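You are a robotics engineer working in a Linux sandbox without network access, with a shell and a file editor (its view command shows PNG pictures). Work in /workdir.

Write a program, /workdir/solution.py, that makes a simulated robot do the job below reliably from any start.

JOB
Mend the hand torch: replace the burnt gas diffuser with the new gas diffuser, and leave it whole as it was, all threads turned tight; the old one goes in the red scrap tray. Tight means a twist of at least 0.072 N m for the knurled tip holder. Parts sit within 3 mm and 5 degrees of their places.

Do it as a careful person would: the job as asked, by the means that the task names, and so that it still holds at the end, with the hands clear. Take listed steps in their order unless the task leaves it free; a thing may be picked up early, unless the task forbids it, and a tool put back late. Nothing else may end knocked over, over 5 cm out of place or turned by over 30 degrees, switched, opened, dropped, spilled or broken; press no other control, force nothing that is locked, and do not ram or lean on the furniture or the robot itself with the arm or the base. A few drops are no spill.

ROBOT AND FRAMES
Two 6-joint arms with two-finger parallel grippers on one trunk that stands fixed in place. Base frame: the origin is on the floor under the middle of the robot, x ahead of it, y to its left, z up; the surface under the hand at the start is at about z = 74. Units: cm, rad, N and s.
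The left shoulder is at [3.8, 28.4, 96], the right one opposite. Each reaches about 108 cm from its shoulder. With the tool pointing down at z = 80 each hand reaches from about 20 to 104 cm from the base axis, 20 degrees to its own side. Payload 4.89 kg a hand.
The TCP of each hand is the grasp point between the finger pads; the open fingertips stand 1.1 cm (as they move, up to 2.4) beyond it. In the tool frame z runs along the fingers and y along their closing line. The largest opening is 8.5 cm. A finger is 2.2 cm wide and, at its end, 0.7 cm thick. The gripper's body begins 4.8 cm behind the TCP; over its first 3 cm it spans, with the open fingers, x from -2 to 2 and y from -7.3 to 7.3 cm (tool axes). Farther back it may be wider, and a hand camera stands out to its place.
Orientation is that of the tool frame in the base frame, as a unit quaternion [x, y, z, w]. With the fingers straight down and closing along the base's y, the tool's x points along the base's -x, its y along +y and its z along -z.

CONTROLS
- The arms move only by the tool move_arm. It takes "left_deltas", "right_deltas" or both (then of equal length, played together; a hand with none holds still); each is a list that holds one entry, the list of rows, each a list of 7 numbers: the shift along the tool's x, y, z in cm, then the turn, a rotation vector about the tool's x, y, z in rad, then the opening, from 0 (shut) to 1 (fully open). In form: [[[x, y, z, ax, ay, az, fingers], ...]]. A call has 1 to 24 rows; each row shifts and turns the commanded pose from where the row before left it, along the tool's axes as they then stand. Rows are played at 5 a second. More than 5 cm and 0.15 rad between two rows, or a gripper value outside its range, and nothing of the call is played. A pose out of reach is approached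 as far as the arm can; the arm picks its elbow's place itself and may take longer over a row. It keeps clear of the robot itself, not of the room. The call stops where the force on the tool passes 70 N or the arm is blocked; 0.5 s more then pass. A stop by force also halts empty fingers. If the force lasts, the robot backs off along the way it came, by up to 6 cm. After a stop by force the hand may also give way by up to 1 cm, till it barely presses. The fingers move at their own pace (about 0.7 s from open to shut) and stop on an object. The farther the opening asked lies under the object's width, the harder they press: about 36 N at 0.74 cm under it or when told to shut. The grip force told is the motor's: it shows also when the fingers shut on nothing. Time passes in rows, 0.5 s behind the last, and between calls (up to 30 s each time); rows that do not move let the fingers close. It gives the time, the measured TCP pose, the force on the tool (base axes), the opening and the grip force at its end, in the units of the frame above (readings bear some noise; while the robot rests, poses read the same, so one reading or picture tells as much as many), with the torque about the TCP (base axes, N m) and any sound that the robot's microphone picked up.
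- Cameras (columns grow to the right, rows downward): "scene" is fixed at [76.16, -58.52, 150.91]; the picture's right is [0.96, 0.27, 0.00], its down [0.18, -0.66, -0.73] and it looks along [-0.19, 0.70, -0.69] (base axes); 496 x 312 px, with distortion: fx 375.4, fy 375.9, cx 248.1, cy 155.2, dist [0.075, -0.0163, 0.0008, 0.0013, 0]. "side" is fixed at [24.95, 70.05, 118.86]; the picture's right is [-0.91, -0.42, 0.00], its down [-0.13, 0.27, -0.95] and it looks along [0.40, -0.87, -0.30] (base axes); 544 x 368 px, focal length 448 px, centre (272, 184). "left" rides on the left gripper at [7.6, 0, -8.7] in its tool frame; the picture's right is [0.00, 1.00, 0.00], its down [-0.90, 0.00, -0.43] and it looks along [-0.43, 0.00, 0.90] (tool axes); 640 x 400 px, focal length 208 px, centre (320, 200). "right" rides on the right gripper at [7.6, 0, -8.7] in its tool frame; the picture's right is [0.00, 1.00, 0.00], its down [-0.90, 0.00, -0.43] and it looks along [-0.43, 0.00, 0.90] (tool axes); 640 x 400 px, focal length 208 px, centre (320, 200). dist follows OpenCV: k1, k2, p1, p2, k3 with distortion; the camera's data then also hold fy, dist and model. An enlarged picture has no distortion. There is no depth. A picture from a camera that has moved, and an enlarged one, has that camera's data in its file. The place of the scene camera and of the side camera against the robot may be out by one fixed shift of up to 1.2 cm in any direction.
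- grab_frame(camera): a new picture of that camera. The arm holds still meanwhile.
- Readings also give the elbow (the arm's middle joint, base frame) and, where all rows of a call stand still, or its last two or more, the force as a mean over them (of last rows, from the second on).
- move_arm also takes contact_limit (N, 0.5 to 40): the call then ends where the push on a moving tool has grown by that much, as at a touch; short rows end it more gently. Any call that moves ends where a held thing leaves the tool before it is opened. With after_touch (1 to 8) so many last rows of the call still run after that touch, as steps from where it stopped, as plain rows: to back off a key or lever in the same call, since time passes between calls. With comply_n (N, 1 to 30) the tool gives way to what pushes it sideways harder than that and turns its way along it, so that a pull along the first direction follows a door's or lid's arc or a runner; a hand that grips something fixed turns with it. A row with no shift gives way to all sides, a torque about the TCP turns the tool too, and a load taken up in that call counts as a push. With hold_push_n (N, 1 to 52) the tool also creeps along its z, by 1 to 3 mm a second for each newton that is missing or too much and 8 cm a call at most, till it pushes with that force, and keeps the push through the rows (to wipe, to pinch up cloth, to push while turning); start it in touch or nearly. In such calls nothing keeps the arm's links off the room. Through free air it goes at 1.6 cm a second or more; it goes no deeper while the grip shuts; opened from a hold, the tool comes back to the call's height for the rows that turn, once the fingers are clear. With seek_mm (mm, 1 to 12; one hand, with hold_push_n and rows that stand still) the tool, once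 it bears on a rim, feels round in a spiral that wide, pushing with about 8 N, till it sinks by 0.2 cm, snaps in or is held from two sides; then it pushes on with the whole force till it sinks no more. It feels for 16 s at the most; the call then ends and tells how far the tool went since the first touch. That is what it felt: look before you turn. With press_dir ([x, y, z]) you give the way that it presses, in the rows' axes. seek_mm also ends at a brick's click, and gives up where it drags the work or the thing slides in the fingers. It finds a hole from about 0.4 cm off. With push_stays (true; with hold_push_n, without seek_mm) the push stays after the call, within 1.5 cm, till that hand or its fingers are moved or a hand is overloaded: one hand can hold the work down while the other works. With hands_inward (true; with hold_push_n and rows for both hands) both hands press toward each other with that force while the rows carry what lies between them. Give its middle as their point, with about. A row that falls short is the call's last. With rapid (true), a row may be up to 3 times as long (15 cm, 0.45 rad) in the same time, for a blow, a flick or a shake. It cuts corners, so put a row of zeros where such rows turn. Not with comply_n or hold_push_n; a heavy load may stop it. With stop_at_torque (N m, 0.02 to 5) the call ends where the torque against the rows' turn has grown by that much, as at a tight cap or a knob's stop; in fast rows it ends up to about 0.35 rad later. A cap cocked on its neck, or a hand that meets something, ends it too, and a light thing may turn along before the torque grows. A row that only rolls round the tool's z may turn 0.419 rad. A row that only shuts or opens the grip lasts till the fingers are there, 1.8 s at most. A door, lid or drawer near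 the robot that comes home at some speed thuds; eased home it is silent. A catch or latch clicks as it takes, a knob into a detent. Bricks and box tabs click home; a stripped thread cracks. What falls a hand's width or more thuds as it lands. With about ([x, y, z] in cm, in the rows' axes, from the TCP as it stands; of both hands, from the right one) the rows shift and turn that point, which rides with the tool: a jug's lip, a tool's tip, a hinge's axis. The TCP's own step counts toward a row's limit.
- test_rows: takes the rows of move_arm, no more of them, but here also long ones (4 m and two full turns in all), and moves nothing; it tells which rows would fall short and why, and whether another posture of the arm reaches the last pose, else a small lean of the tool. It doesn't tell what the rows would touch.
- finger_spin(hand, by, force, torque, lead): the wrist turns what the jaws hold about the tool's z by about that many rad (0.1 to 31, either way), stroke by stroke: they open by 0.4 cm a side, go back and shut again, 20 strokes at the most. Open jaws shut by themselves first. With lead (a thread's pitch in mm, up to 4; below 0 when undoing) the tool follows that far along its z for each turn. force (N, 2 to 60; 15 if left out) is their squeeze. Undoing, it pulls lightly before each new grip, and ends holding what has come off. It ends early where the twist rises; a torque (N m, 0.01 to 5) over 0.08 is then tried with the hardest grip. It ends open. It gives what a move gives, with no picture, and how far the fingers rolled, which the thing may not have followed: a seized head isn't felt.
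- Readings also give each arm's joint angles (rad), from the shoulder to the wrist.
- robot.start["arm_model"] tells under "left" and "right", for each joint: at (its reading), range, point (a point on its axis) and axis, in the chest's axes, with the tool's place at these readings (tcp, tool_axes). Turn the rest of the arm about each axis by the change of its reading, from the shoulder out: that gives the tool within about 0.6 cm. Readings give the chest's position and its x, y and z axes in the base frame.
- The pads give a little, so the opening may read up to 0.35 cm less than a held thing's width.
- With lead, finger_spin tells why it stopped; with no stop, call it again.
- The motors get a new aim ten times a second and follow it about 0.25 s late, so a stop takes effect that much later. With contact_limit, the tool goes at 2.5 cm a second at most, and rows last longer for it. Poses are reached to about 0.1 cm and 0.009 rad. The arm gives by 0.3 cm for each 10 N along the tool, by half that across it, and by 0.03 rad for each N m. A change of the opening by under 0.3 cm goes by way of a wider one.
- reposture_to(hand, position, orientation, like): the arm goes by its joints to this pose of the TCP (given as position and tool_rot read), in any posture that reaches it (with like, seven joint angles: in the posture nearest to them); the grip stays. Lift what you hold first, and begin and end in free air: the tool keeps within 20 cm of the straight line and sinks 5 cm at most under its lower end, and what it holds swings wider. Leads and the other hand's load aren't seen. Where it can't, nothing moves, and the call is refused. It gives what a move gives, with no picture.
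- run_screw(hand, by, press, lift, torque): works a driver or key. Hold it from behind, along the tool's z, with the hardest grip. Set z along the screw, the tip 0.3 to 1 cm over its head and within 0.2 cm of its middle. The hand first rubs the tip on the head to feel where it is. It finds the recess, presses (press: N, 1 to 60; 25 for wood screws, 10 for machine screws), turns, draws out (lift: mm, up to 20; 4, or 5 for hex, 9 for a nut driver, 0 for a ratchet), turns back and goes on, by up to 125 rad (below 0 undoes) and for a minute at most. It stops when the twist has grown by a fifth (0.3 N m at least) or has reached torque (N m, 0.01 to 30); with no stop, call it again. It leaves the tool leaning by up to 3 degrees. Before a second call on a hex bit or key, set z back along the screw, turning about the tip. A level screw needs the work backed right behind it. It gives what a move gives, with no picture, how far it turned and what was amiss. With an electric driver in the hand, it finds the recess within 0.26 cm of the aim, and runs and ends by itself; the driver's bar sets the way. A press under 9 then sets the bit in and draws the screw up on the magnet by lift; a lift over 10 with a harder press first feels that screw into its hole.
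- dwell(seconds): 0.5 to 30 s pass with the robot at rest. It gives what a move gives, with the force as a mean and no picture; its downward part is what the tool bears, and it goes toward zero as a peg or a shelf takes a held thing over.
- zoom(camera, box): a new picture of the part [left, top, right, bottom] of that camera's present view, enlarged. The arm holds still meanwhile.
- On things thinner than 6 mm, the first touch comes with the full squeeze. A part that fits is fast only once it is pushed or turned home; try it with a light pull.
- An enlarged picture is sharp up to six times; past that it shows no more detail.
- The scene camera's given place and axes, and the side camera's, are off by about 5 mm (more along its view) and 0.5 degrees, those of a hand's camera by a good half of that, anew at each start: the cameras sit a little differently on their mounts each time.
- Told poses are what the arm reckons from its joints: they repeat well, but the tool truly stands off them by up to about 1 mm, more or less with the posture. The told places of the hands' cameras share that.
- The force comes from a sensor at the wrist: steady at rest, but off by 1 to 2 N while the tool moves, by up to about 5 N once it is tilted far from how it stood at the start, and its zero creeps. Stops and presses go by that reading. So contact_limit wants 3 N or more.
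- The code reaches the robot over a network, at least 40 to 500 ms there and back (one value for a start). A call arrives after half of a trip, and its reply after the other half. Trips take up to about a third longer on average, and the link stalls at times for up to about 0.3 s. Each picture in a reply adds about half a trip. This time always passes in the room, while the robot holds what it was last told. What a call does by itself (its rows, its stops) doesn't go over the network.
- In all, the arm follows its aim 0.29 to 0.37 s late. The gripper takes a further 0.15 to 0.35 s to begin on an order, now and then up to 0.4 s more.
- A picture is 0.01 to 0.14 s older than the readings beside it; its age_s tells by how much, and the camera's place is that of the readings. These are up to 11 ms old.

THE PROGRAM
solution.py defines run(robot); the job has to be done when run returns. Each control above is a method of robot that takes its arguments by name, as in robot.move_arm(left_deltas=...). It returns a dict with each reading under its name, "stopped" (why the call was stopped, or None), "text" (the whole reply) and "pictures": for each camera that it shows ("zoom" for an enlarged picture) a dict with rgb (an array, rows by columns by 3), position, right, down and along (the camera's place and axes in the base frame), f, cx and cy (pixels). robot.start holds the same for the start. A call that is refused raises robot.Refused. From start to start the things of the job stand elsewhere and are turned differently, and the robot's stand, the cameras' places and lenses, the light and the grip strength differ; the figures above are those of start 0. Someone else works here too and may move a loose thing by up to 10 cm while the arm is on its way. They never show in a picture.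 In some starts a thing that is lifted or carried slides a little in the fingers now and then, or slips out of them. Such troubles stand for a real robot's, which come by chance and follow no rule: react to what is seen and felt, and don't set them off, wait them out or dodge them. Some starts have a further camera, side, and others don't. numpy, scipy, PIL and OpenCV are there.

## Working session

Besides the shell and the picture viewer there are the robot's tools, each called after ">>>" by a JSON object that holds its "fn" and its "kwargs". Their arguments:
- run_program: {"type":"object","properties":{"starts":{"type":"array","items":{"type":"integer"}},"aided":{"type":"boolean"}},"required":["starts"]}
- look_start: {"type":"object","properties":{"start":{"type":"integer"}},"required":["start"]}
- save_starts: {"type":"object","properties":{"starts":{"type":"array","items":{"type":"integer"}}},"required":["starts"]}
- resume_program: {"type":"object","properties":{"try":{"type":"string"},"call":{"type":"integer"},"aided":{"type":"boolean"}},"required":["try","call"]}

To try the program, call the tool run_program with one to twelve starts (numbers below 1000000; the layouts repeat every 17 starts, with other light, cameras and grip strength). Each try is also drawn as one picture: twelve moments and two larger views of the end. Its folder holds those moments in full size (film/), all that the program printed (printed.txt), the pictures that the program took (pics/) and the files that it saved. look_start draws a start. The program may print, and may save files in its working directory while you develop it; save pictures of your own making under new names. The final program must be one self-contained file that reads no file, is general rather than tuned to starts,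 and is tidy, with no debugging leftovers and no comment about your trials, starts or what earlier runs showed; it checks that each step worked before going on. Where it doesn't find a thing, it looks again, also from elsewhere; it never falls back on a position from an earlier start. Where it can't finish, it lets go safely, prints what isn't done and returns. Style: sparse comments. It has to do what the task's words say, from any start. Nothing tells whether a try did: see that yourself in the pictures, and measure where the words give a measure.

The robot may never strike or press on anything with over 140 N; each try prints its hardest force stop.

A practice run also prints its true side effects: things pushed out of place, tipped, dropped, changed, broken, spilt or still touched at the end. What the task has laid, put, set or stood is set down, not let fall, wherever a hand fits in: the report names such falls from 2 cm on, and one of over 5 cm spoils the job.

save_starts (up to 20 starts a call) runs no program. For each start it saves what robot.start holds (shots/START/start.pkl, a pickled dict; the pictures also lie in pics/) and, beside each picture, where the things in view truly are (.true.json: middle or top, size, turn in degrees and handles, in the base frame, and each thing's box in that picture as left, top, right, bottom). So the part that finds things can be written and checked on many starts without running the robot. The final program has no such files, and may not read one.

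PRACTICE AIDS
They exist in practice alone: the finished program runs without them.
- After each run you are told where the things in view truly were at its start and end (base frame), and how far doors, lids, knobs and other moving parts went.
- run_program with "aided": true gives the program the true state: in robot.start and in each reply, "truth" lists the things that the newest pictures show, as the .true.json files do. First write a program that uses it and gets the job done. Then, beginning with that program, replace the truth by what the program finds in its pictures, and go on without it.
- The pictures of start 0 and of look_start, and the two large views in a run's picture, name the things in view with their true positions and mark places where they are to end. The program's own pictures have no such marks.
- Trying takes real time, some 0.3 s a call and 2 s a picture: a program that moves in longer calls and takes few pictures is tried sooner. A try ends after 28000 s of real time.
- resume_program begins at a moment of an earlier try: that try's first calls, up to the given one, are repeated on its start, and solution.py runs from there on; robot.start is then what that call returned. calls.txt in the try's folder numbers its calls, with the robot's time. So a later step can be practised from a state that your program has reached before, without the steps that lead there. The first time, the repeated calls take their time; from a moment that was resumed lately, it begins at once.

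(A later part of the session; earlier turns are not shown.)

```bash
cd /workdir/dev; cat src/d_spot.py src/e_world.py src/f_plan.py
```

```text
# ---------------------------------------------------------------- finding the parts

def mouth_rim(view, guess):
    """Pixels on the rim of the shroud's dark mouth, or None."""
    grey = cv2.GaussianBlur(view.rgb.mean(axis=2), (0, 0), 1.2)
    scale = view.px_per_cm(guess)
    best_error, rim = 0.04, None
    for level in np.geomspace(25, 130, 14):
        for contour in cv2.findContours((grey < level).astype(np.uint8), cv2.RETR_LIST, cv2.CHAIN_APPROX_NONE)[0]:
            pixels = contour[:, 0].astype(float)
            if not 3 * scale < len(pixels) < 12 * scale:
                continue
            flat = view.on_level(pixels, guess[2])[:, :2]
            centre = cv2.fitEllipse(flat.astype(np.float32))[0]
            radii = distance(flat, centre)
            error = radii.std() + 0.1 * abs(radii.mean() - MOUTH_RADIUS)
            dark_inside = cv2.contourArea(contour, oriented=True) < 0
            if error < best_error and dark_inside and distance(centre, guess[:2]) < 3:
                best_error, rim = error, pixels
    if rim is None:
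        return None
    normals = unit(np.roll(rim, 5, axis=0) - np.roll(rim, -5, axis=0))[:, ::-1] * [1, -1]
    pick = np.linspace(0, len(rim) - 1, 40).astype(int)
    return rim[pick] + view.edge_offsets(rim[pick], normals[pick], 3.0)[0][:, None] * normals[pick]


def solve_mount(sights, guess):
    """The mouth's place and the camera's mount from (view, rim) pairs, and the misfit that is left."""
    def misses(x):
        found = []
        for view, rim in sights:
            view.set_mount(x[4:])
            found.append(distance(view.on_level(rim, x[2])[:, :2], x[:2]) - x[3])
        return np.concatenate(found)

    spread = np.array([0.3, 0.3, 0.3, 0.005, 0.005, 0.005])
    start = np.concatenate([guess, [MOUTH_RADIUS], np.zeros(6)])
    x = least_squares(lambda x: np.concatenate([misses(x) / 0.06, x[4:] / spread]), start,
                      loss="soft_l1", x_scale=np.concatenate([np.full(4, 0.3), spread])).x
    return x[:3], x[4:], float(np.sqrt(np.mean(misses(x) ** 2)))


def blobs(view, mask, z, size):
    """The points of a level where a patch of a mask, about size cm long, stands out, and how clearly."""
    grid = level_grid(z, 0.25)
    flat = view.sample(mask, grid)
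    score = cv2.GaussianBlur(flat, (0, 0), 2.5) - cv2.GaussianBlur(flat, (0, 0), 5 * size)
    peaks = (score > 0.12) & (score == cv2.dilate(score, np.ones((15, 15), np.uint8)))
    return grid[peaks], score[peaks]


def likely_points(view, part, level, solids):
    """Where a picture may show a part beside the known solids, likeliest first."""
    unknown = np.ones(view.rgb.shape[:2], np.float32)
    for solid in solids:
        cv2.fillConvexPoly(unknown, cv2.convexHull(view.project(solid.corners).round().astype(np.int32)), 0)
    points, scores = blobs(view, unknown * view.mask(part.colour), level + 1.2, part.length)
    if part is SHROUD:  # standing, it mirrors the bench but for its mouth
        mouths, clear = blobs(view, unknown * view.mask("grey"), level + part.length, 2.0)
        points, scores = np.vstack([points, mouths]), np.concatenate([scores, clear])
    return points[np.argsort(-scores)]


def resting_poses(part, spot):
    """The ways in which a part may stand or lie on a spot."""
    poses = [Pose(spot, UP)]
    if part is SHROUD:
        poses.append(Pose(spot + part.length * UP, -UP))
    count, dips = {SHROUD: (60, [0]), HOLDER: (36, [0, -0.2])}.get(part, (24, [0]))
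    for angle, dip in product(np.arange(count) * 2 * np.pi / count, dips):
        axis = unit(heading(angle) + dip * UP)
        poses.append(Pose(spot + (part.radius - 1.5 * dip) * UP - part.length / 2 * axis * [1, 1, 0], axis))
    return poses


def match_outline(view, part, poses, reach_cm, keep):
    """Slide each trial pose over the picture; the best ones, moved on their level."""
    scale = view.px_per_cm(part.middle(poses[0]))
    shrink = min(1.0, 12 / scale)
    small = cv2.resize(view.tone, None, fx=shrink, fy=shrink, interpolation=cv2.INTER_AREA)
    gy, gx = np.gradient(cv2.GaussianBlur(small, (0, 0), 1.0), axis=(0, 1))
    xx, yy, xy = (cv2.GaussianBlur(g.sum(axis=2), (0, 0), 0.8) for g in (gx * gx, gy * gy, gx * gy))
    slide = int(reach_cm * scale * shrink) + 1
    grain = np.pad((xx - yy + 2j * xy) / (xx + yy + 0.06), 2 * slide)
    windows = np.lib.stride_tricks.sliding_window_view(grain, (2 * slide + 1, 2 * slide + 1))
    found = []
    for pose in poses:
        _, pixels, normals = view.outline(part, pose)
        cells = np.round((pixels + 0.5) * shrink - 0.5).astype(int) + slide
        inside = ((cells >= 0) & (cells < windows.shape[1::-1])).all(axis=1)
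        phase = (normals[inside, 0] - 1j * normals[inside, 1]) ** 2
        score = np.tensordot(phase, windows[cells[inside, 1], cells[inside, 0]], 1).real / len(cells)
        row, column = np.unravel_index(np.argmax(score), score.shape)
        middle = part.middle(pose)
        moved = view.on_level(view.project(middle) + (np.array([column, row]) - slide) / shrink, middle[2])
        found.append((score[row, column], pose.moved(moved - middle)))
    return [pose for _, pose in sorted(found, key=lambda item: -item[0])[:keep]]


def refine(views, part, pose):
    lean = 0.01 if abs(pose.axis[2]) > 0.995 else 0.12
    shifts = np.diag([0.5, 0.5, 0.5 if len(views) > 1 else 0.05])
    return fit_edges(views, part, pose, shifts, lean * frame_along(pose.axis).T[:2])


def ring_on(view, pose, h, radius):
    """Points round a part's axis, and which of them face the camera."""
    out = circle(1, count=60) @ frame_along(pose.axis).T
    points = pose.at(h) + radius * out
    return points, (out * unit(view.eye - points)).sum(axis=1) > 0.15


def likeness(view, part, pose):
    """How much the picture looks like the part in this pose; 0 if the colours are wrong."""
    points, hits = edge_hits(view, part, pose)
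    heights = (points - pose.foot) @ pose.axis / part.length
    if part in (NEW, SHROUD) and abs(pose.axis[2]) > 0.9:
        (end, inner), (_, outer) = part.profile[:-3:-1] if pose.axis[2] > 0 else part.profile[:2]
        bore, face = (view.sample(view.rgb, ring_on(view, pose, end, r)[0][None]).mean()
                      for r in (0.65 * inner, (inner + outer) / 2))
        if bore > 0.8 * face:
            return 0.0
        if part is SHROUD:
            return 0.9 * hits[np.abs(heights - end / part.length) < 0.005].mean()
    body = np.vstack([ring_on(view, pose, h, 0.7 * part.radius_at(h))[0] for h in np.linspace(0.2, part.length, 8)])
    if view.sample(view.mask(part.colour), body[None]).mean() < 0.3:
        return 0.0
    left = (points - pose.foot) @ np.cross(pose.axis, view.eye - pose.foot) > 0
    sides = (heights < 0.15, heights > 0.85, left, ~left)
    return (2 * hits.mean() + min(hits[side].mean() for side in sides if side.sum() > 4)) / 3


def identify(view, part, spot, reach_cm=2.0):
    """(likeness, pose) for the ways in which a part may rest near a spot, best first."""
    poses = [refine([view], part, pose) for pose in match_outline(view, part, resting_poses(part, spot), reach_cm, 5)]
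    return sorted(((likeness(view, part, pose), pose) for pose in poses), key=lambda item: -item[0])


def triangulate(views, part, poses):
    """(likeness, pose) that fits two views best, from the poses that were found in the first."""
    fits = []
    for pose in poses + [Pose(poses[0].at(part.length), -poses[0].axis)] * (part is SHROUD):
        ray = views[0].eye - part.middle(pose)
        slid = [pose.moved(ray * rise / ray[2]) for rise in np.arange(-0.9, 2.0, 0.15)]
        fit = refine(views, part, max(slid, key=lambda trial: edge_support(views[1], part, trial)))
        fits.append((np.mean([likeness(view, part, fit) for view in views]), fit))
    return max(fits, key=lambda item: item[0])


def right_way_up(views, part, pose):
    """A diffuser's gas holes lie nearer to its top than to its foot."""
    darkness = np.zeros(2)
    for view, (index, h) in product(views, enumerate((0.8, 1.2))):
        points, facing = ring_on(view, pose, h, part.radius)
        if facing.sum() > 8:
            grey = view.sample(view.rgb, points[facing][None])[0].mean(axis=1)
            darkness[index] += np.mean(1 - grey / np.maximum(grey_closing(grey, 7), 1))
    return Pose(pose.at(part.length), -pose.axis) if darkness[0] > 1.5 * darkness[1] + 0.01 else pose


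def fit_held(view, part, pose, tool_axes):
    """The pose of a part between the fingers; it counts as slid or swung only if that fits clearly better."""
    x, y, _ = tool_axes.T
    slid = [pose.moved(-drop * UP) for drop in np.arange(-0.4 * part.length, 0.3 + 0.5 * part.length, 0.25)]
    swung = [trial.swung(trial.at(part.band.middle), k * 0.08 * y) for trial, k in product(slid, range(-5, 6))]
    fits = [(0.12, fit_edges([view], part, pose, [0.1 * x, 0.05 * y], [], (0.15, 0.1, 0.06)))]
    for bonus, swing, trials in ((0, 0.005, slid), (-0.08, 0.05, match_outline(view, part, swung, 0.1, 8))):
        fits += [(bonus, fit_edges([view], part, trial, [0.05 * x, 0.1 * y, 0.3 * UP], [swing * y, 0.02 * x]))
                 for trial in trials]
    return max(fits, key=lambda item: item[0] + edge_support(view, part, item[1]))[1]


# ---------------------------------------------------------------- what is in the way

@dataclass
class Solid:
    """A box, grown by a radius."""
    centre: np.ndarray
    axes: np.ndarray
    half: np.ndarray
    radius: float = 0.0

    @property
    def corners(self):
        signs = np.array(list(product((-1, 1), repeat=3)))
        return self.centre + signs * (self.half + self.radius + 0.25) @ self.axes.T


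def block(place, u0, u1, w0, w1, h0, h1):
    low, high = np.array([[u0, w0, h0], [u1, w1, h1]], float)
    return Solid(place.to_base((low + high) / 2), turn(place.yaw * UP), (high - low) / 2)


def rod(a, b, radius):
    return Solid((a + b) / 2, frame_along(unit(b - a)), distance(a, b) / 2 * UP, radius)


def stud(place, u, w, top, radius):
    return rod(place.to_base([u, w, 0]), place.to_base([u, w, top - 0.6 * radius]), radius)


def cradle_solids(place):
    torch = [((0, 0, 11.5), (0, 0, 18.5), 1.4), ((0, 0, 10.6), (0, 0, 11), 1.45), ((0, 0, 9), (2, 0, 8), 0.85),
             ((2, 0, 8), (7, 0, 7.7), 0.85), ((9.5, 0, 6.8), (19, 0, 3.5), 1.9)]
    hose = [(19, 0, 3.5), (22, -1, 3), (28, -6, 1.5), (34, -12, 1.2), (43, -17, 1.2), (52, -32, 1.2)]
    rods = torch + [(a, b, 1.8) for a, b in zip(hose, hose[1:])]
    return ([block(place, -4, 19, -4, 4, 0, 0.6), block(place, 4, 6, -1.9, 1.9, 0, 9.9),
             block(place, 14, 16, -2.9, 2.9, 0, 7.8)]
            + [stud(place, u, w, 1.2, 0.55) for u, w in product((-2.8, 17.8), (-2.8, 2.8))]
            + [rod(place.to_base(a), place.to_base(b), radius) for a, b, radius in rods])


def tray_solids(place):
    return ([block(place, -6, 6, -4.5, 4.5, 0, 0.4)]
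            + [block(place, u - 0.15, u + 0.15, -4.5, 4.5, 0, 2.5) for u in (-5.85, 5.85)]
            + [block(place, -6, 6, w - 0.15, w + 0.15, 0, 2.5) for w in (-4.35, 4.35)])


def peg_plate_solids(place):
    return [block(place, -9, 9, -2.5, 2.5, 0, 0.8), stud(place, 6, 0, 2.8, 1.0),
            stud(place, 0, 0, 1.8, 0.3), stud(place, -6, 0, 1.8, 0.3)]


def leaflet_solids(place):
    back = np.cross([0, 1, 0], LEAFLET_FACE)
    axes = turn(place.yaw * UP) @ np.column_stack([back, [0, 1, 0], LEAFLET_FACE])
    return [Solid(place.to_base(14.85 * LEAFLET_FACE + 6 * back), axes, np.array([6, 21, 14.85]), 0.2)]


def part_solids(part, pose):
    if part is HOLDER:
        return [rod(pose.at(0.5), pose.at(1.2), part.radius), rod(pose.at(1.5), pose.at(3.9), 0.4)]
    return [rod(pose.at(0.6 * part.radius), pose.at(part.length - 0.6 * part.radius), part.radius)]


def gaps(solids, points):
    """The distance from each point to the nearest solid, negative inside one."""
    least = np.full(np.shape(points)[:-1], np.inf)
    for solid in solids:
        over = np.abs((points - solid.centre) @ solid.axes) - solid.half
        gap = np.linalg.norm(np.maximum(over, 0), axis=-1) + np.minimum(over.max(axis=-1), 0)
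        least = np.minimum(least, gap - solid.radius)
    return least


def in_sight(solids, eye, points, margin=0.0):
    """Whether the lines from eye to the points are free, leaving out their last 1.5 cm."""
    steps = np.geomspace(1.5, 30, 24).reshape(-1, *[1] * np.ndim(points))
    return (gaps(solids, points + steps * unit(eye - points)) > margin * np.minimum(steps[..., 0] / 6, 1)).all(axis=0)


# ---------------------------------------------------------------- the shape of the hand

CAMERA = np.array([7.65, 0, -8.68])
CAMERA_AXES = np.column_stack([[0, 1, 0], [-0.9025, 0, -0.4307], [-0.4307, 0, 0.9025]])
FULL_OPENING = 8.5


@dataclass
class Stance:
    """A pose of the tool: fingers down, turned by yaw, then tipped round the closing line by pitch."""
    position: np.ndarray
    yaw: float = 0.0
    pitch: float = 0.0

    @property
    def axes(self):
        cy, sy, cp, sp = np.cos(self.yaw), np.sin(self.yaw), np.cos(self.pitch), np.sin(self.pitch)
        return np.array([[-cy * cp, -sy, -cy * sp], [-sy * cp, cy, -sy * sp], [sp, 0, -cp]])

    def moved(self, shift):
        return Stance(self.position + shift, self.yaw, self.pitch)

    def at_height(self, z):
        return self.moved((z - self.position[2]) * UP)

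    def to_base(self, pose):
        return Pose(self.position + self.axes @ pose.foot, self.axes @ pose.axis)

    def to_tool(self, pose):
        return Pose((pose.foot - self.position) @ self.axes, pose.axis @ self.axes)

    def toward(self, goal, step):
        """Even steps from here to the goal, none longer than step."""
        a, b = (np.array([*s.position, s.yaw, s.pitch]) for s in (self, goal))
        count = int(max(distance(a[:3], b[:3]) / step, distance(a[3:], b[3:]) / 0.135)) + 1
        return [Stance(x[:3], *x[3:]) for x in np.linspace(a, b, count + 1)[1:]]


def fingertip(opening):
    """How far the fingertips stand beyond the TCP."""
    return float(np.interp(opening, [0, 2, 4, 6, 8.5], [2.4, 2.38, 2.2, 1.85, 1.1]))


def hand_balls(opening):
    """The gripper and its camera as balls (x, y, z, radius) in the tool frame, with some room to spare."""
    half, tip = opening / 2, fingertip(opening)
    balls = [(x, half + 0.38, tip - back, 0.38) for x in (-0.72, 0, 0.72) for back in (0.38, 1.1, 1.8, 2.5, 3.2)]
    balls += [(x, half + 0.9, tip - back, 0.55) for x in (-0.35, 0.35) for back in (1.1, 1.9, 2.7, 3.4)]
    for y, z in np.linspace((half + 2.4, tip - 4.2), (5.6 + 0.1 * opening, -6.6 - 0.17 * opening), 6):
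        balls += [(x, y, z, 1.25) for x in (-0.5, 0.5)]
    for y, z in np.linspace((half + 0.7, tip - 4.6), (1.3, -7.5), 5):
        balls += [(x, y, z, 0.9) for x in (-1.3, 0, 1.3)]
    balls += [(0, 1, -6.5, 2.0), (0, 3, -8, 2.3)]
    balls += [(x, -y, z, r) for x, y, z, r in balls]
    balls += [(*point, 1.7) for point in circle(2.7, -10.5, 8)] + [(0, 0, z, 4.7) for z in (-12.5, -15, -17.5, -20)]
    return np.array(balls + [(-4.3, 0, -9.3, 2.3), (-4.3, 0, -11, 2.3), (8.5, 0, -10, 2.8), (5.5, 0, -11.3, 1.8)])


def part_balls(part, pose):
    heights = np.linspace(0.6 * part.radius, part.length - 0.6 * part.radius, int(part.length) + 1)
    return np.column_stack([pose.at(heights), part.radius_at(heights)])


@dataclass
class Space:
    """The solids round an arm whose first joint stands at the point shoulder."""
    solids: list
    shoulder: np.ndarray

    @property
    def beside(self):
        """The same without the bench top, which is the first solid."""
        return Space(self.solids[1:], self.shoulder)

    def wrist(self, stance):
        """Points along the wrist, the forearm's end, and how far the last two joints are turned."""
        along = stance.axes[:, 2]
        centre = stance.position - 24.2 * along
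        dx, dy, _ = centre - self.shoulder
        bearing = np.arctan2(dy, dx) - np.arcsin(13.4 / max(np.hypot(dx, dy), 14))
        side = heading(bearing + np.pi / 2)
        knuckle = centre + 10 * unit(np.cross(side, along))
        forearm = knuckle - 12.7 * side
        points = np.vstack([np.linspace(centre, knuckle, 3), np.linspace(knuckle + 2 * side, forearm - 2 * side, 4)])
        return points, forearm, abs(np.arcsin(side @ along)), abs(stance.yaw - bearing)

    def reaches(self, stance):
        """Whether the arm can take a stance with room in its joints."""
        _, forearm, bend, roll = self.wrist(stance)
        return bend < 1.0 and roll < 2.6 and 25 < distance(forearm, self.shoulder) < 79

    def clearance(self, stances, balls):
        """The least gap between the solids and the wrist or the balls that ride on the tool."""
        points, radii = [], []
        for stance in stances:
            wrist, forearm, _, _ = self.wrist(stance)
            if distance(forearm, self.shoulder) > 82:
                return -np.inf
            points += [wrist, stance.position + balls[:, :3] @ stance.axes.T]
            radii += [np.full(len(wrist), 6.0), balls[:, 3]]
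        return float(np.min(gaps(self.solids, np.vstack(points)) - np.concatenate(radii)))

    def fits(self, stance, balls, gap):
        return self.reaches(stance) and self.clearance([stance], balls) > gap

    def route(self, start, goal, balls):
        """Corners from start to goal: straight if that is free, or else over the top."""
        def room(a, b):
            return self.clearance([a] + a.toward(b, 1.5), balls)

        if room(start, goal) > 1.5:
            return [goal]
        ends = [min(self.clearance([end], balls) - 0.3, 0.5) for end in (start, goal)]
        routes = []
        for z in max(start.position[2], goal.position[2]) + np.array([0, 3, 6, 10, 15, 21, 28]):
            a, b = start.at_height(z), goal.at_height(z)
            spare = min(room(a, b) - 1.5, room(start, a) - ends[0], room(b, goal) - ends[1])
            if spare >= 0:
                return [a, b, goal]
            routes.append((spare, [a, b, goal]))
        spare, corners = max(routes, key=lambda item: item[0])
        if spare < -1.2:
            raise Mishap("there is no free way for the hand")
        return corners


# ---------------------------------------------------------------- choosing grasps

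PITCH_RANGE = (-0.8, 0.97)  # for setting down; below 0 the camera hangs under the hand
APPROACH = 6.0


@dataclass
class Grasp:
    """How to take a part, and which way up it can be set down afterwards."""
    pose: Pose  # of the part, once the fingers have shut
    stance: Stance
    width: float
    opening: float
    retreat: np.ndarray
    up: np.ndarray
    stands: bool
    score: float


def pitch_for(up):
    """The pitch at which a direction of the tool frame points upward."""
    return float(np.arctan2(up[0], -up[2]))


def depth_below_middle(part, axis, up):
    rise = min(abs(axis @ up), 1.0)
    return rise * part.length / 2 + np.sqrt(1 - rise ** 2) * part.radius


def place_pads(solids, part, pose, axes, up, band, width, opening):
    """The TCP at which the pads cover most of a band and touch nothing else, with that cover."""
    if band:
        zone, heights = pose.at(np.linspace(band.low, band.high, 21)), np.linspace(0, part.length, 30)
        across = np.sqrt(np.maximum(part.radius_at(heights) ** 2 - (width / 2 + 0.08) ** 2, 0))
        sideways = np.outer(across, np.cross(pose.axis, axes[:, 1]))
        wider = np.vstack([(pose.at(heights) + side * sideways)[across > 0] for side in (-1, 0, 1)])
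    else:
        zone, wider = part.middle(pose) + np.outer(np.linspace(-0.4, 0.4, 9), axes[:, 2]), np.zeros((0, 3))
    centre, tip = zone.mean(axis=0), fingertip(width)
    offsets = np.array(list(product(np.arange(-16, 17) * 0.07, [0], tip - np.arange(-8, 40) * 0.05)))

    def under_pads(points, margin):
        local = (points - centre) @ axes + offsets[:, None]
        return (np.abs(local[..., 0]) < 1.1 + margin) & (local[..., 2] < tip + margin) & (local[..., 2] > tip - 3.5)

    cover = under_pads(zone, -0.1).mean(axis=1) * distance(zone[0], zone[-1])
    corners = np.array(list(product((-1.1, 0, 1.1), np.outer((-1, 1), (width / 2, opening / 2 + 0.75)).flat, [tip])))
    corners = centre + (corners - offsets[:, None]) @ axes.T
    over_next_floor = (corners - part.middle(pose)) @ (axes @ up) + depth_below_middle(part, pose.axis @ axes, up)
    free = ((gaps(solids, corners).min(axis=1) > 0.15) & ~under_pads(wider, 0.22).any(axis=1)
            & (over_next_floor.min(axis=1) > 0.05 + 0.2 * (abs(up[0]) < 0.1)))
    best = np.argmax(free * (1 + cover - 0.1 * distance(offsets, [0, 0, tip - 1.6])))
    return centre - axes @ offsets[best], cover[best] * free[best]


def grasp_directions(part, pose):
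    """(yaw, pitch, band) for the ways in which the fingers can close on a part; no band means end to end."""
    pitches = (0, 0.2, -0.2, 0.4, -0.4, 0.62, -0.62, 0.79, -0.79, 0.95, -0.95)
    if abs(pose.axis[2]) > 0.97:
        return product(np.radians(range(-165, 196, 15)), pitches, part.bands[:1 + (pose.axis[2] > 0)])
    along = np.arctan2(pose.axis[1], pose.axis[0])
    return [(along + k * np.pi / 2, pitch, band) for k in range(-4, 5) for pitch in pitches
            for band in ([None] if k % 2 else part.bands)]


def attitudes(part, held_axis, tool_up):
    """(merit, up in the tool frame, whether it then stands) for the ways to set a held part down."""
    across = unit(np.cross(held_axis, [0, 1, 0])) if abs(held_axis[1]) < 0.5 else tool_up
    ways = [(2, across, False), (2, -across, False), (5, held_axis, True)] + [(0, -held_axis, False)] * (part is not HOLDER)
    ways = [way for way in ways if abs(way[1][1]) < 0.5 and PITCH_RANGE[0] < pitch_for(way[1]) < PITCH_RANGE[1]]
    return [(0, up, stands) for _, up, stands in ways] if part is BURNT else ways


def plan_grasp(space, part, pose, yaw_now, wider=0.0):
    """The best free grasp, or None. From the top is best, then one that lets the part be stood up."""
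    near = [solid for solid in space.solids if gaps([solid], part.middle(pose)) < 7]
    options = []
    for yaw, pitch, band in grasp_directions(part, pose):
        stance = Stance(part.middle(pose), yaw, pitch)
        if space.reaches(stance):
            for merit, up, stands in attitudes(part, pose.axis @ stance.axes, stance.axes[2]):
                merit += 2 * (stands and abs(up[0]) < 0.1) - 1.4 * (band is None) - 0.15 * (band is not part.band)
                merit -= 0.5 * abs(pitch) + 0.5 * abs(pitch_for(up)) + 0.1 * abs(yaw - yaw_now)
                options.append((merit, stance, band, up, stands))
    best = None
    for merit, stance, band, up, stands in sorted(options, key=lambda option: -option[0]):
        if best and merit + 2.3 < best.score:
            break
        width = band.width if band else part.length
        for spare in (1.6, 0.7):
            opening = min(width + spare + wider, FULL_OPENING)
            position, cover = place_pads(near, part, pose, stance.axes, up, band, width, opening)
            stance = Stance(position, stance.yaw, stance.pitch)
            balls = np.vstack([hand_balls(opening), hand_balls(width)])
            if cover < 0.6 or space.clearance([stance], balls) < 0.1:
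                continue
            room, retreat = max(((space.clearance([stance.moved(way * d) for d in (0, 1, 2, 3, 4.5, APPROACH)], balls), way)
                                 for way in (UP, -stance.axes[:, 2])), key=lambda item: item[0])
            aside = space.beside.clearance([stance], balls)
            score = merit + 0.6 * min(aside, 1.5) + min(cover, 1.2) + 0.2 * (spare > 1)
            if room >= 0.1 and (best is None or score > best.score):
                best = Grasp(pose, stance, width, opening, retreat, up, stands, score)
    return best


def plan_any_grasp(space, part, pose, yaw_now):
    """Where there is no room to take a lying part squarely, the closing fingers may swing it into line."""
    for skew in (0, 0.3, -0.3, 0.55, -0.55):
        grasp = plan_grasp(space, part, pose.swung(pose.at(part.band.middle), skew * UP), yaw_now, 2.4 * abs(skew))
        if grasp:
            return grasp
    raise Mishap(f"the fingers find no room round the {part.name}")
```

```bash
cd /workdir/dev; cat src/g_hand.py src/h_bench.py
```

```text
# ---------------------------------------------------------------- moving an arm

class Hand:
    """One arm with its gripper and camera. It knows which part it holds, and how."""

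    def __init__(self, robot, side):
        self.robot, self.side, self.reply = robot, side, robot.start
        self.opening = FULL_OPENING
        self.part = self.width = None
        self.held = self.up = None  # in the tool frame: the part's pose, and what is up when it is set down
        self.mount, self.gain = np.zeros(6), None

    def read(self, name):
        return np.array(self.reply[f"{self.side}_{name}"])

    @property
    def axes(self):
        return Rotation.from_quat(self.read("tool_rot")).as_matrix()

    @property
    def stance(self):
        axes, joints = self.axes, self.read("joint angles")
        yaw = np.arctan2(-axes[0, 1], axes[1, 1])
        wound = (joints[0] - joints[6]) * (1 if self.side == "right" else -1)
        yaw += 2 * np.pi * np.round((wound - yaw) / (2 * np.pi))
        return Stance(self.read("position"), yaw, np.arctan2(axes[2, 0], -axes[2, 2]))

    @property
    def load(self):
        """The held part's pose in the base frame."""
        return Pose(self.read("position") + self.axes @ self.held.foot, self.axes @ self.held.axis)

    def balls(self):
        """The hand with what it holds, also where that would be if it slid."""
        if not self.part:
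            return hand_balls(self.opening)
        poses = self.held, self.held.moved([0, 0, 0.3 * self.part.length * abs(self.held.axis[2])])
        return np.vstack([hand_balls(self.width)] + [part_balls(self.part, pose) for pose in poses])

    def solids(self):
        """The two fingers and the palm, which hide a part of every picture."""
        aside, tip = self.opening / 2 + 1.8, fingertip(self.opening)
        boxes = [([0, side * aside, tip - 3.5], [1.2, 1.8, 3.5]) for side in (-1, 1)] + [([0, 0, -6], [2, 8, 2])]
        return [Solid(self.read("position") + self.axes @ centre, self.axes, np.array(half)) for centre, half in boxes]

    def row(self, shift=(0, 0, 0), spin=(0, 0, 0)):
        return [float(value) for value in (*shift, *spin, self.opening / FULL_OPENING)]

    def play(self, rows, **options):
        """Play rows; False if something stopped them."""
        for first in range(0, len(rows), 24):
            self.reply = self.robot.move_arm(**{f"{self.side}_deltas": [rows[first:first + 24]]}, **options)
            stopped = self.reply["stopped"]
            if self.part and ("left the tool" in (stopped or "") or self.read("opening") < self.width - 0.5):
                name, self.part = self.part.name, None
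                raise Mishap(f"the {name} slipped out of the fingers")
            if stopped:
                return False
        return True

    def follow(self, corners, step=3.5, **options):
        rows, last, axes = [], self.stance, self.axes
        for corner in corners:
            for stance in last.toward(corner, step):
                rows.append(self.row((stance.position - last.position) @ axes,
                                     Rotation.from_matrix(axes.T @ stance.axes).as_rotvec()))
                last, axes = stance, stance.axes
            rows.append(self.row())
        return self.play(rows, **options)

    def go(self, corners, tolerance=0.3):
        """Move through free air and come to rest at the last corner."""
        goal = corners[-1]
        for _ in range(4):
            if not self.follow(corners):
                raise Mishap("the hand met something")
            tip_error = distance(self.read("position") + 3 * self.axes[:, 2], goal.position + 3 * goal.axes[:, 2])
            error = max(tip_error, 2 * Rotation.from_matrix(self.axes.T @ goal.axes).magnitude())
            if error < tolerance:
                return
            corners = [goal]
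        if error > 0.5:
            raise Mishap("the hand did not reach its aim")

    def feel(self, shift, step=0.4, force=5.0):
        """Move slowly by a shift in the base frame; True if the hand touched something on the way."""
        count = int(np.linalg.norm(shift) / step) + 1
        return not self.play([self.row(shift @ self.axes / count)] * count, contact_limit=force)

    def set_opening(self, opening):
        if abs(opening - self.opening) > 0.01 or abs(opening - self.read("opening")) > 0.3:
            self.opening = opening
            self.play([self.row()])

    def grip(self, part, pose, width, up=-UP):
        """Close on a part; False if what the fingers meet is not as wide as it should be."""
        self.opening = max(width - 0.85, 0)
        self.play([self.row()])
        if not -0.35 < self.read("opening") - width < 0.2 + 0.02 * width or self.read("grasp_force") < 5:
            return False
        self.part, self.width, self.up = part, width, up
        self.note_load(pose)
        return True

    def note_load(self, pose):
        """Remember where the held part is; the fingers keep it midway between them."""
        middle = (self.part.middle(pose) - self.read("position")) @ self.axes * [1, 0, 1]
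        axis = pose.axis @ self.axes
        self.held = Pose(middle - self.part.length / 2 * axis, axis)

    def release(self, opening):
        self.part = None
        self.set_opening(min(opening, FULL_OPENING))

    def spin(self, **options):
        """Turn what is between the jaws; why the fingers stopped, if they did."""
        self.part = None
        self.reply = self.robot.finger_spin(hand=self.side, force=20, **options)
        self.opening = min(float(self.read("opening")), FULL_OPENING)
        return self.reply["stopped"] or ""

    def picture(self):
        return View(self.robot.grab_frame(camera=self.side)["pictures"][self.side], self.mount, self.gain)

    def close_up(self, point, span):
        """An enlarged picture of span cm round a point."""
        x, y, z = ((point - self.read("position")) @ self.axes - CAMERA) @ CAMERA_AXES
        height = int(np.clip(208 * span / z, 70, 400)) // 5 * 5
        width = height * 8 // 5
        left = int(np.clip(320 + 208 * x / z - width / 2, 0, 640 - width))
        top = int(np.clip(200 + 208 * y / z - height / 2, 0, 400 - height))
        reply = self.robot.zoom(camera=self.side, box=[left, top, left + width, top + height])
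        return View(reply["pictures"]["zoom"], self.mount, self.gain)


# ---------------------------------------------------------------- looking over the bench

class Bench:
    """What is known of the things on the bench, and the ways to look for them."""

    FURNITURE = {"cradle": (CRADLE, cradle_solids), "tray": (TRAY, tray_solids),
                 "peg plate": (PEG_PLATE, peg_plate_solids), "leaflet": (LEAFLET, leaflet_solids)}

    def __init__(self, robot, hand):
        self.hand = hand
        self.shoulder = np.add(robot.start["chest position"], robot.start["arm_model"][hand.side]["point"][0])
        self.level, self.corners = BENCH_Z, ROOM
        self.places = {}
        self.poses = {}
        self.views = []

    def solids(self, but=()):
        """The bench top, the fence along its right edge, and the things that stand on it."""
        top = Place(self.level * UP, 0)
        solids = [block(top, 0, 200, -200, 200, -10, 0), block(top, 0, 200, -200, self.corners[0, 1] + 1, 0, 200)]
        for name, place in self.places.items():
            solids += self.FURNITURE[name][1](place) if name not in but else []
        for part, pose in self.poses.items():
            solids += part_solids(part, pose) if part not in but else []
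        return solids

    def space(self, but=()):
        return Space(self.solids(but), self.shoulder)

    def torch(self, height):
        """The point of the torch head's axis at a height over the bench."""
        return self.places["cradle"].to_base(height * UP)

    def local(self, name, point):
        place = self.places[name]
        return (point - place.origin) @ turn(place.yaw * UP)

    def covers(self, name, point, u0, u1, w):
        if name not in self.places:
            return False
        u, across, _ = self.local(name, point)
        return u0 < u < u1 and abs(across) < w

    def on_top(self, points, margin):
        low, high = self.corners
        return ((points[..., :2] > low + margin) & (points[..., :2] < high - margin)).all(axis=-1)

    def floor_under(self, point):
        tops = [0.6 * self.covers("cradle", point, -4, 19, 4), 0.8 * self.covers("peg plate", point, -9, 9, 2.5),
                0.4 * self.covers("tray", point, -6, 6, 4.5)]
        return np.array([point[0], point[1], self.level + max(tops)])

    def travel(self, goal, tolerance=0.3):
        self.hand.go(self.space().route(self.hand.stance, goal, self.hand.balls()), tolerance)

    def place_furniture(self, views, names):
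        """Update the places of those things that the views show well; their names."""
        found = []
        for name in names:
            place, score = find_place(views, self.FURNITURE[name][0], self.level)
            if score > 0.5:
                self.places[name] = place
                found.append(name)
        return found

    def look(self):
        """A full picture; loose furniture that it shows elsewhere gets its new place."""
        view = self.hand.picture()
        self.views = self.views[-2:] + [view]
        for name in ("tray", "peg plate", "leaflet"):
            place, score = find_place([view], self.FURNITURE[name][0], self.level)
            if score > 0.75 and (name not in self.places or distance(place.origin, self.places[name].origin) > 1.5):
                self.places[name] = place
        return view

    def lookout(self, x, y):
        """A stance high over the bench, about x and y from the torch head."""
        stances = [Stance(self.torch(32) + [x - back, y, 0]) for back in range(0, 30, 2)]
        return next(filter(self.space().reaches, stances), stances[-1])

    def lookouts(self, near):
        """All the lookouts, beginning with the one that best sees a point."""
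        stances = [self.lookout(x, y) for x, y in product((-16, 3), (-20, -2, 16))]
        return sorted(stances, key=lambda stance: distance(stance.position, near + [3, -4, 0]))

    def survey(self, start_views):
        """Find the furniture, and the torch head precisely."""
        views = list(start_views)
        for spot in ([55, -20, 112], [70, 0, 112], [50, 15, 112], None):
            if "cradle" in self.place_furniture(views, self.FURNITURE):
                break
            if spot is None:
                raise GiveUp("the torch was not found")
            self.travel(Stance(np.array(spot, float)))
            views = [self.hand.picture()]
        self.hand.gain = views[-1].gain
        self.views = []
        for x, y in ((-12, -16), (0, -6), (-6, 12)):
            self.travel(self.lookout(x, y))
            self.views.append(self.hand.picture())
        mouth = self.calibrate()
        self.level = mouth[2] - MOUTH_HEIGHT
        for view in self.views:
            view.set_mount(self.hand.mount)
        self.corners = bench_corners(self.views, self.level)
        self.place_furniture(self.views, self.FURNITURE)
        self.places["cradle"].origin = mouth - MOUTH_HEIGHT * UP

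    def calibrate(self):
        """Look at the shroud's mouth from all round, to fix both its place and the camera's mount."""
        guess, sights = self.torch(MOUTH_HEIGHT), []
        for yaw, pitch, *offset in ((0, 0, 0, 0, 12), (0, 0, 4, 6, 6), (0, 0, 4, -6, 6), (0, -0.6, 0, 0, 6),
                                    (-1.57, -0.3, 0, 0, 6), (-1.57, 0.4, 0, 0, 6), (1.57, 0, 0, 0, 6), (0, 0, 0, 0, 6)):
            stance = Stance(guess, yaw, pitch)
            stance = stance.moved(-stance.axes @ offset)
            if self.space().fits(stance, self.hand.balls(), 1):
                self.travel(stance)
                view = self.hand.close_up(guess, 6)
                rim = mouth_rim(view, guess)
                if rim is not None:
                    sights.append((view, rim))
                    guess = view.on_level(rim, guess[2]).mean(axis=0)
        if len(sights) < 5:
            raise Mishap("the shroud's mouth was not seen well")
        mouth, mount, misfit = solve_mount(sights, guess)
        if misfit > 0.05:
            raise Mishap("the views of the shroud's mouth disagree")
        self.hand.mount = mount
        return mouth

    def viewpoint(self, part, point, views):
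        """The nearest free stance with a clear view of a point, from another side than the views had."""
        now, space, options = self.hand.stance, self.space(but=[part]), []
        for yaw, x, y, height in product(np.arange(-3, 4) * 0.8, (1.5, 8), (-7, 0, 7), (11, 17, 25, 33)):
            stance = Stance(point, yaw)
            stance = stance.moved(-stance.axes @ [x, y, height + part.length / 2])
            eye = stance.position + stance.axes @ CAMERA
            if all(distance(unit(eye - point), unit(view.eye - point)) > 0.38 for view in views):
                options.append((height + x / 2 + 0.25 * distance(stance.position, now.position) + 3 * abs(yaw - now.yaw)
                                + 2 * abs(yaw), stance, eye))
        options.sort(key=lambda option: option[0])
        for margin, (_, stance, eye) in product((1.5, 0.5, -0.3), options):
            if in_sight(space.solids, eye, point, margin) and self.space().fits(stance, self.hand.balls(), 1.6):
                return stance
        return None

    def measure(self, part, spot):
        """The pose of a part that rests near a spot, from two close looks; None if it is not there."""
        point, views, matches = spot + 1.2 * UP, [], []
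        while len(views) < 2 or (len(views) < 4 and matches[0][0] > 0.6):
            stance = self.viewpoint(part, point, views)
            if stance is None:
                break
            self.travel(stance)
            views.append(self.hand.close_up(point, 5 + 1.3 * part.length))
            if not matches:
                matches = identify(views[0], part, spot, 1.5 + 0.2 * part.length)
                if matches[0][0] < 0.35:
                    break
                point = part.middle(matches[0][1])
                continue
            pair = [views[0], views[-1]]
            score, pose = triangulate(pair, part, [pose for _, pose in matches[:3]])
            middle = part.middle(pose)
            if score > 0.55 and middle[2] > self.floor_under(middle)[2] + 0.6 * part.radius:
                if abs(pose.axis[2]) > 0.995:
                    axis = np.sign(pose.axis[2]) * UP
                    pose = Pose(middle - part.length / 2 * axis, axis)
                return right_way_up(pair, part, pose) if part is NEW else pose
        return None

    def spots(self, view, part):
        """The places where a full picture may show a part, likeliest first."""
        things = self.solids(but=[part])[2:]
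        solids = [solid for solid in things if solid.centre[2] > self.level + 0.5] + self.hand.solids()
        points = likely_points(view, part, self.level, solids + things[:1] * (part in (NEW, SHROUD)))
        behind = view.on_level(view.project(points), self.level)
        return [self.floor_under(point) for point in points[self.on_top(behind, 2)]][:6]

    def search(self, part, near):
        """Look for a part from one lookout after another, and last on the cradle's pale plate."""
        tried = []
        for stance in self.lookouts(near):
            self.travel(stance)
            view, likely = self.look(), []
            for spot in self.spots(view, part):
                if all(distance(spot, other) > 1.5 for other in tried):
                    close = self.hand.close_up(spot + UP, 5 + 1.3 * part.length)
                    likely.append(identify(close, part, spot, 1.5 + 0.3 * part.length)[0])
                    if likely[-1][0] > 0.7:
                        break
            for score, pose in sorted(likely, key=lambda item: -item[0]):
                if score > 0.4:
                    tried.append(self.floor_under(part.middle(pose)))
                    pose = self.measure(part, tried[-1])
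                    if pose:
                        return pose
        for u, w in product((-2, 1.5, 5, 8.5, 12), (-2, 2)):
            pose = self.measure(part, self.places["cradle"].to_base([u, w, 0.6]))
            if pose:
                return pose
        return None

    def locate(self, part, near):
        """The present pose of a loose part; where it was last seen comes first."""
        pose = None
        if part in self.poses:
            near = part.middle(self.poses[part])
            pose = self.measure(part, self.floor_under(near))
        if pose is None:
            self.poses.pop(part, None)
            pose = self.search(part, near)
        if pose is None:
            raise Mishap(f"the {part.name} was not found")
        self.poses[part] = pose
        return pose

    def free_spots(self, near):
        """Bare places on the bench with room round them; near ones that are in view now come first."""
        self.look()
        points = np.array(list(product(np.arange(36, 86, 2.0), np.arange(-36, 22, 2.0), [self.level])))
        patch = points[:, None] + np.vstack([circle(radius, count=12) for radius in (1, 2, 3.5, 5)])
        bare = np.array([view.sample(view.mask("bench"), patch) > 0.5 for view in self.views])
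        room = gaps(self.space().beside.solids, points + 2 * UP)
        cost = distance(points[:, :2], near[:2]) + 3 * np.maximum(11 - room, 0) + 20 * ~bare[-1].all(axis=1)
        usable = bare.any(axis=0).all(axis=1) & (room > 5) & self.on_top(points, 12)
        return [points[k] for k in np.argsort(cost) if usable[k]]
```

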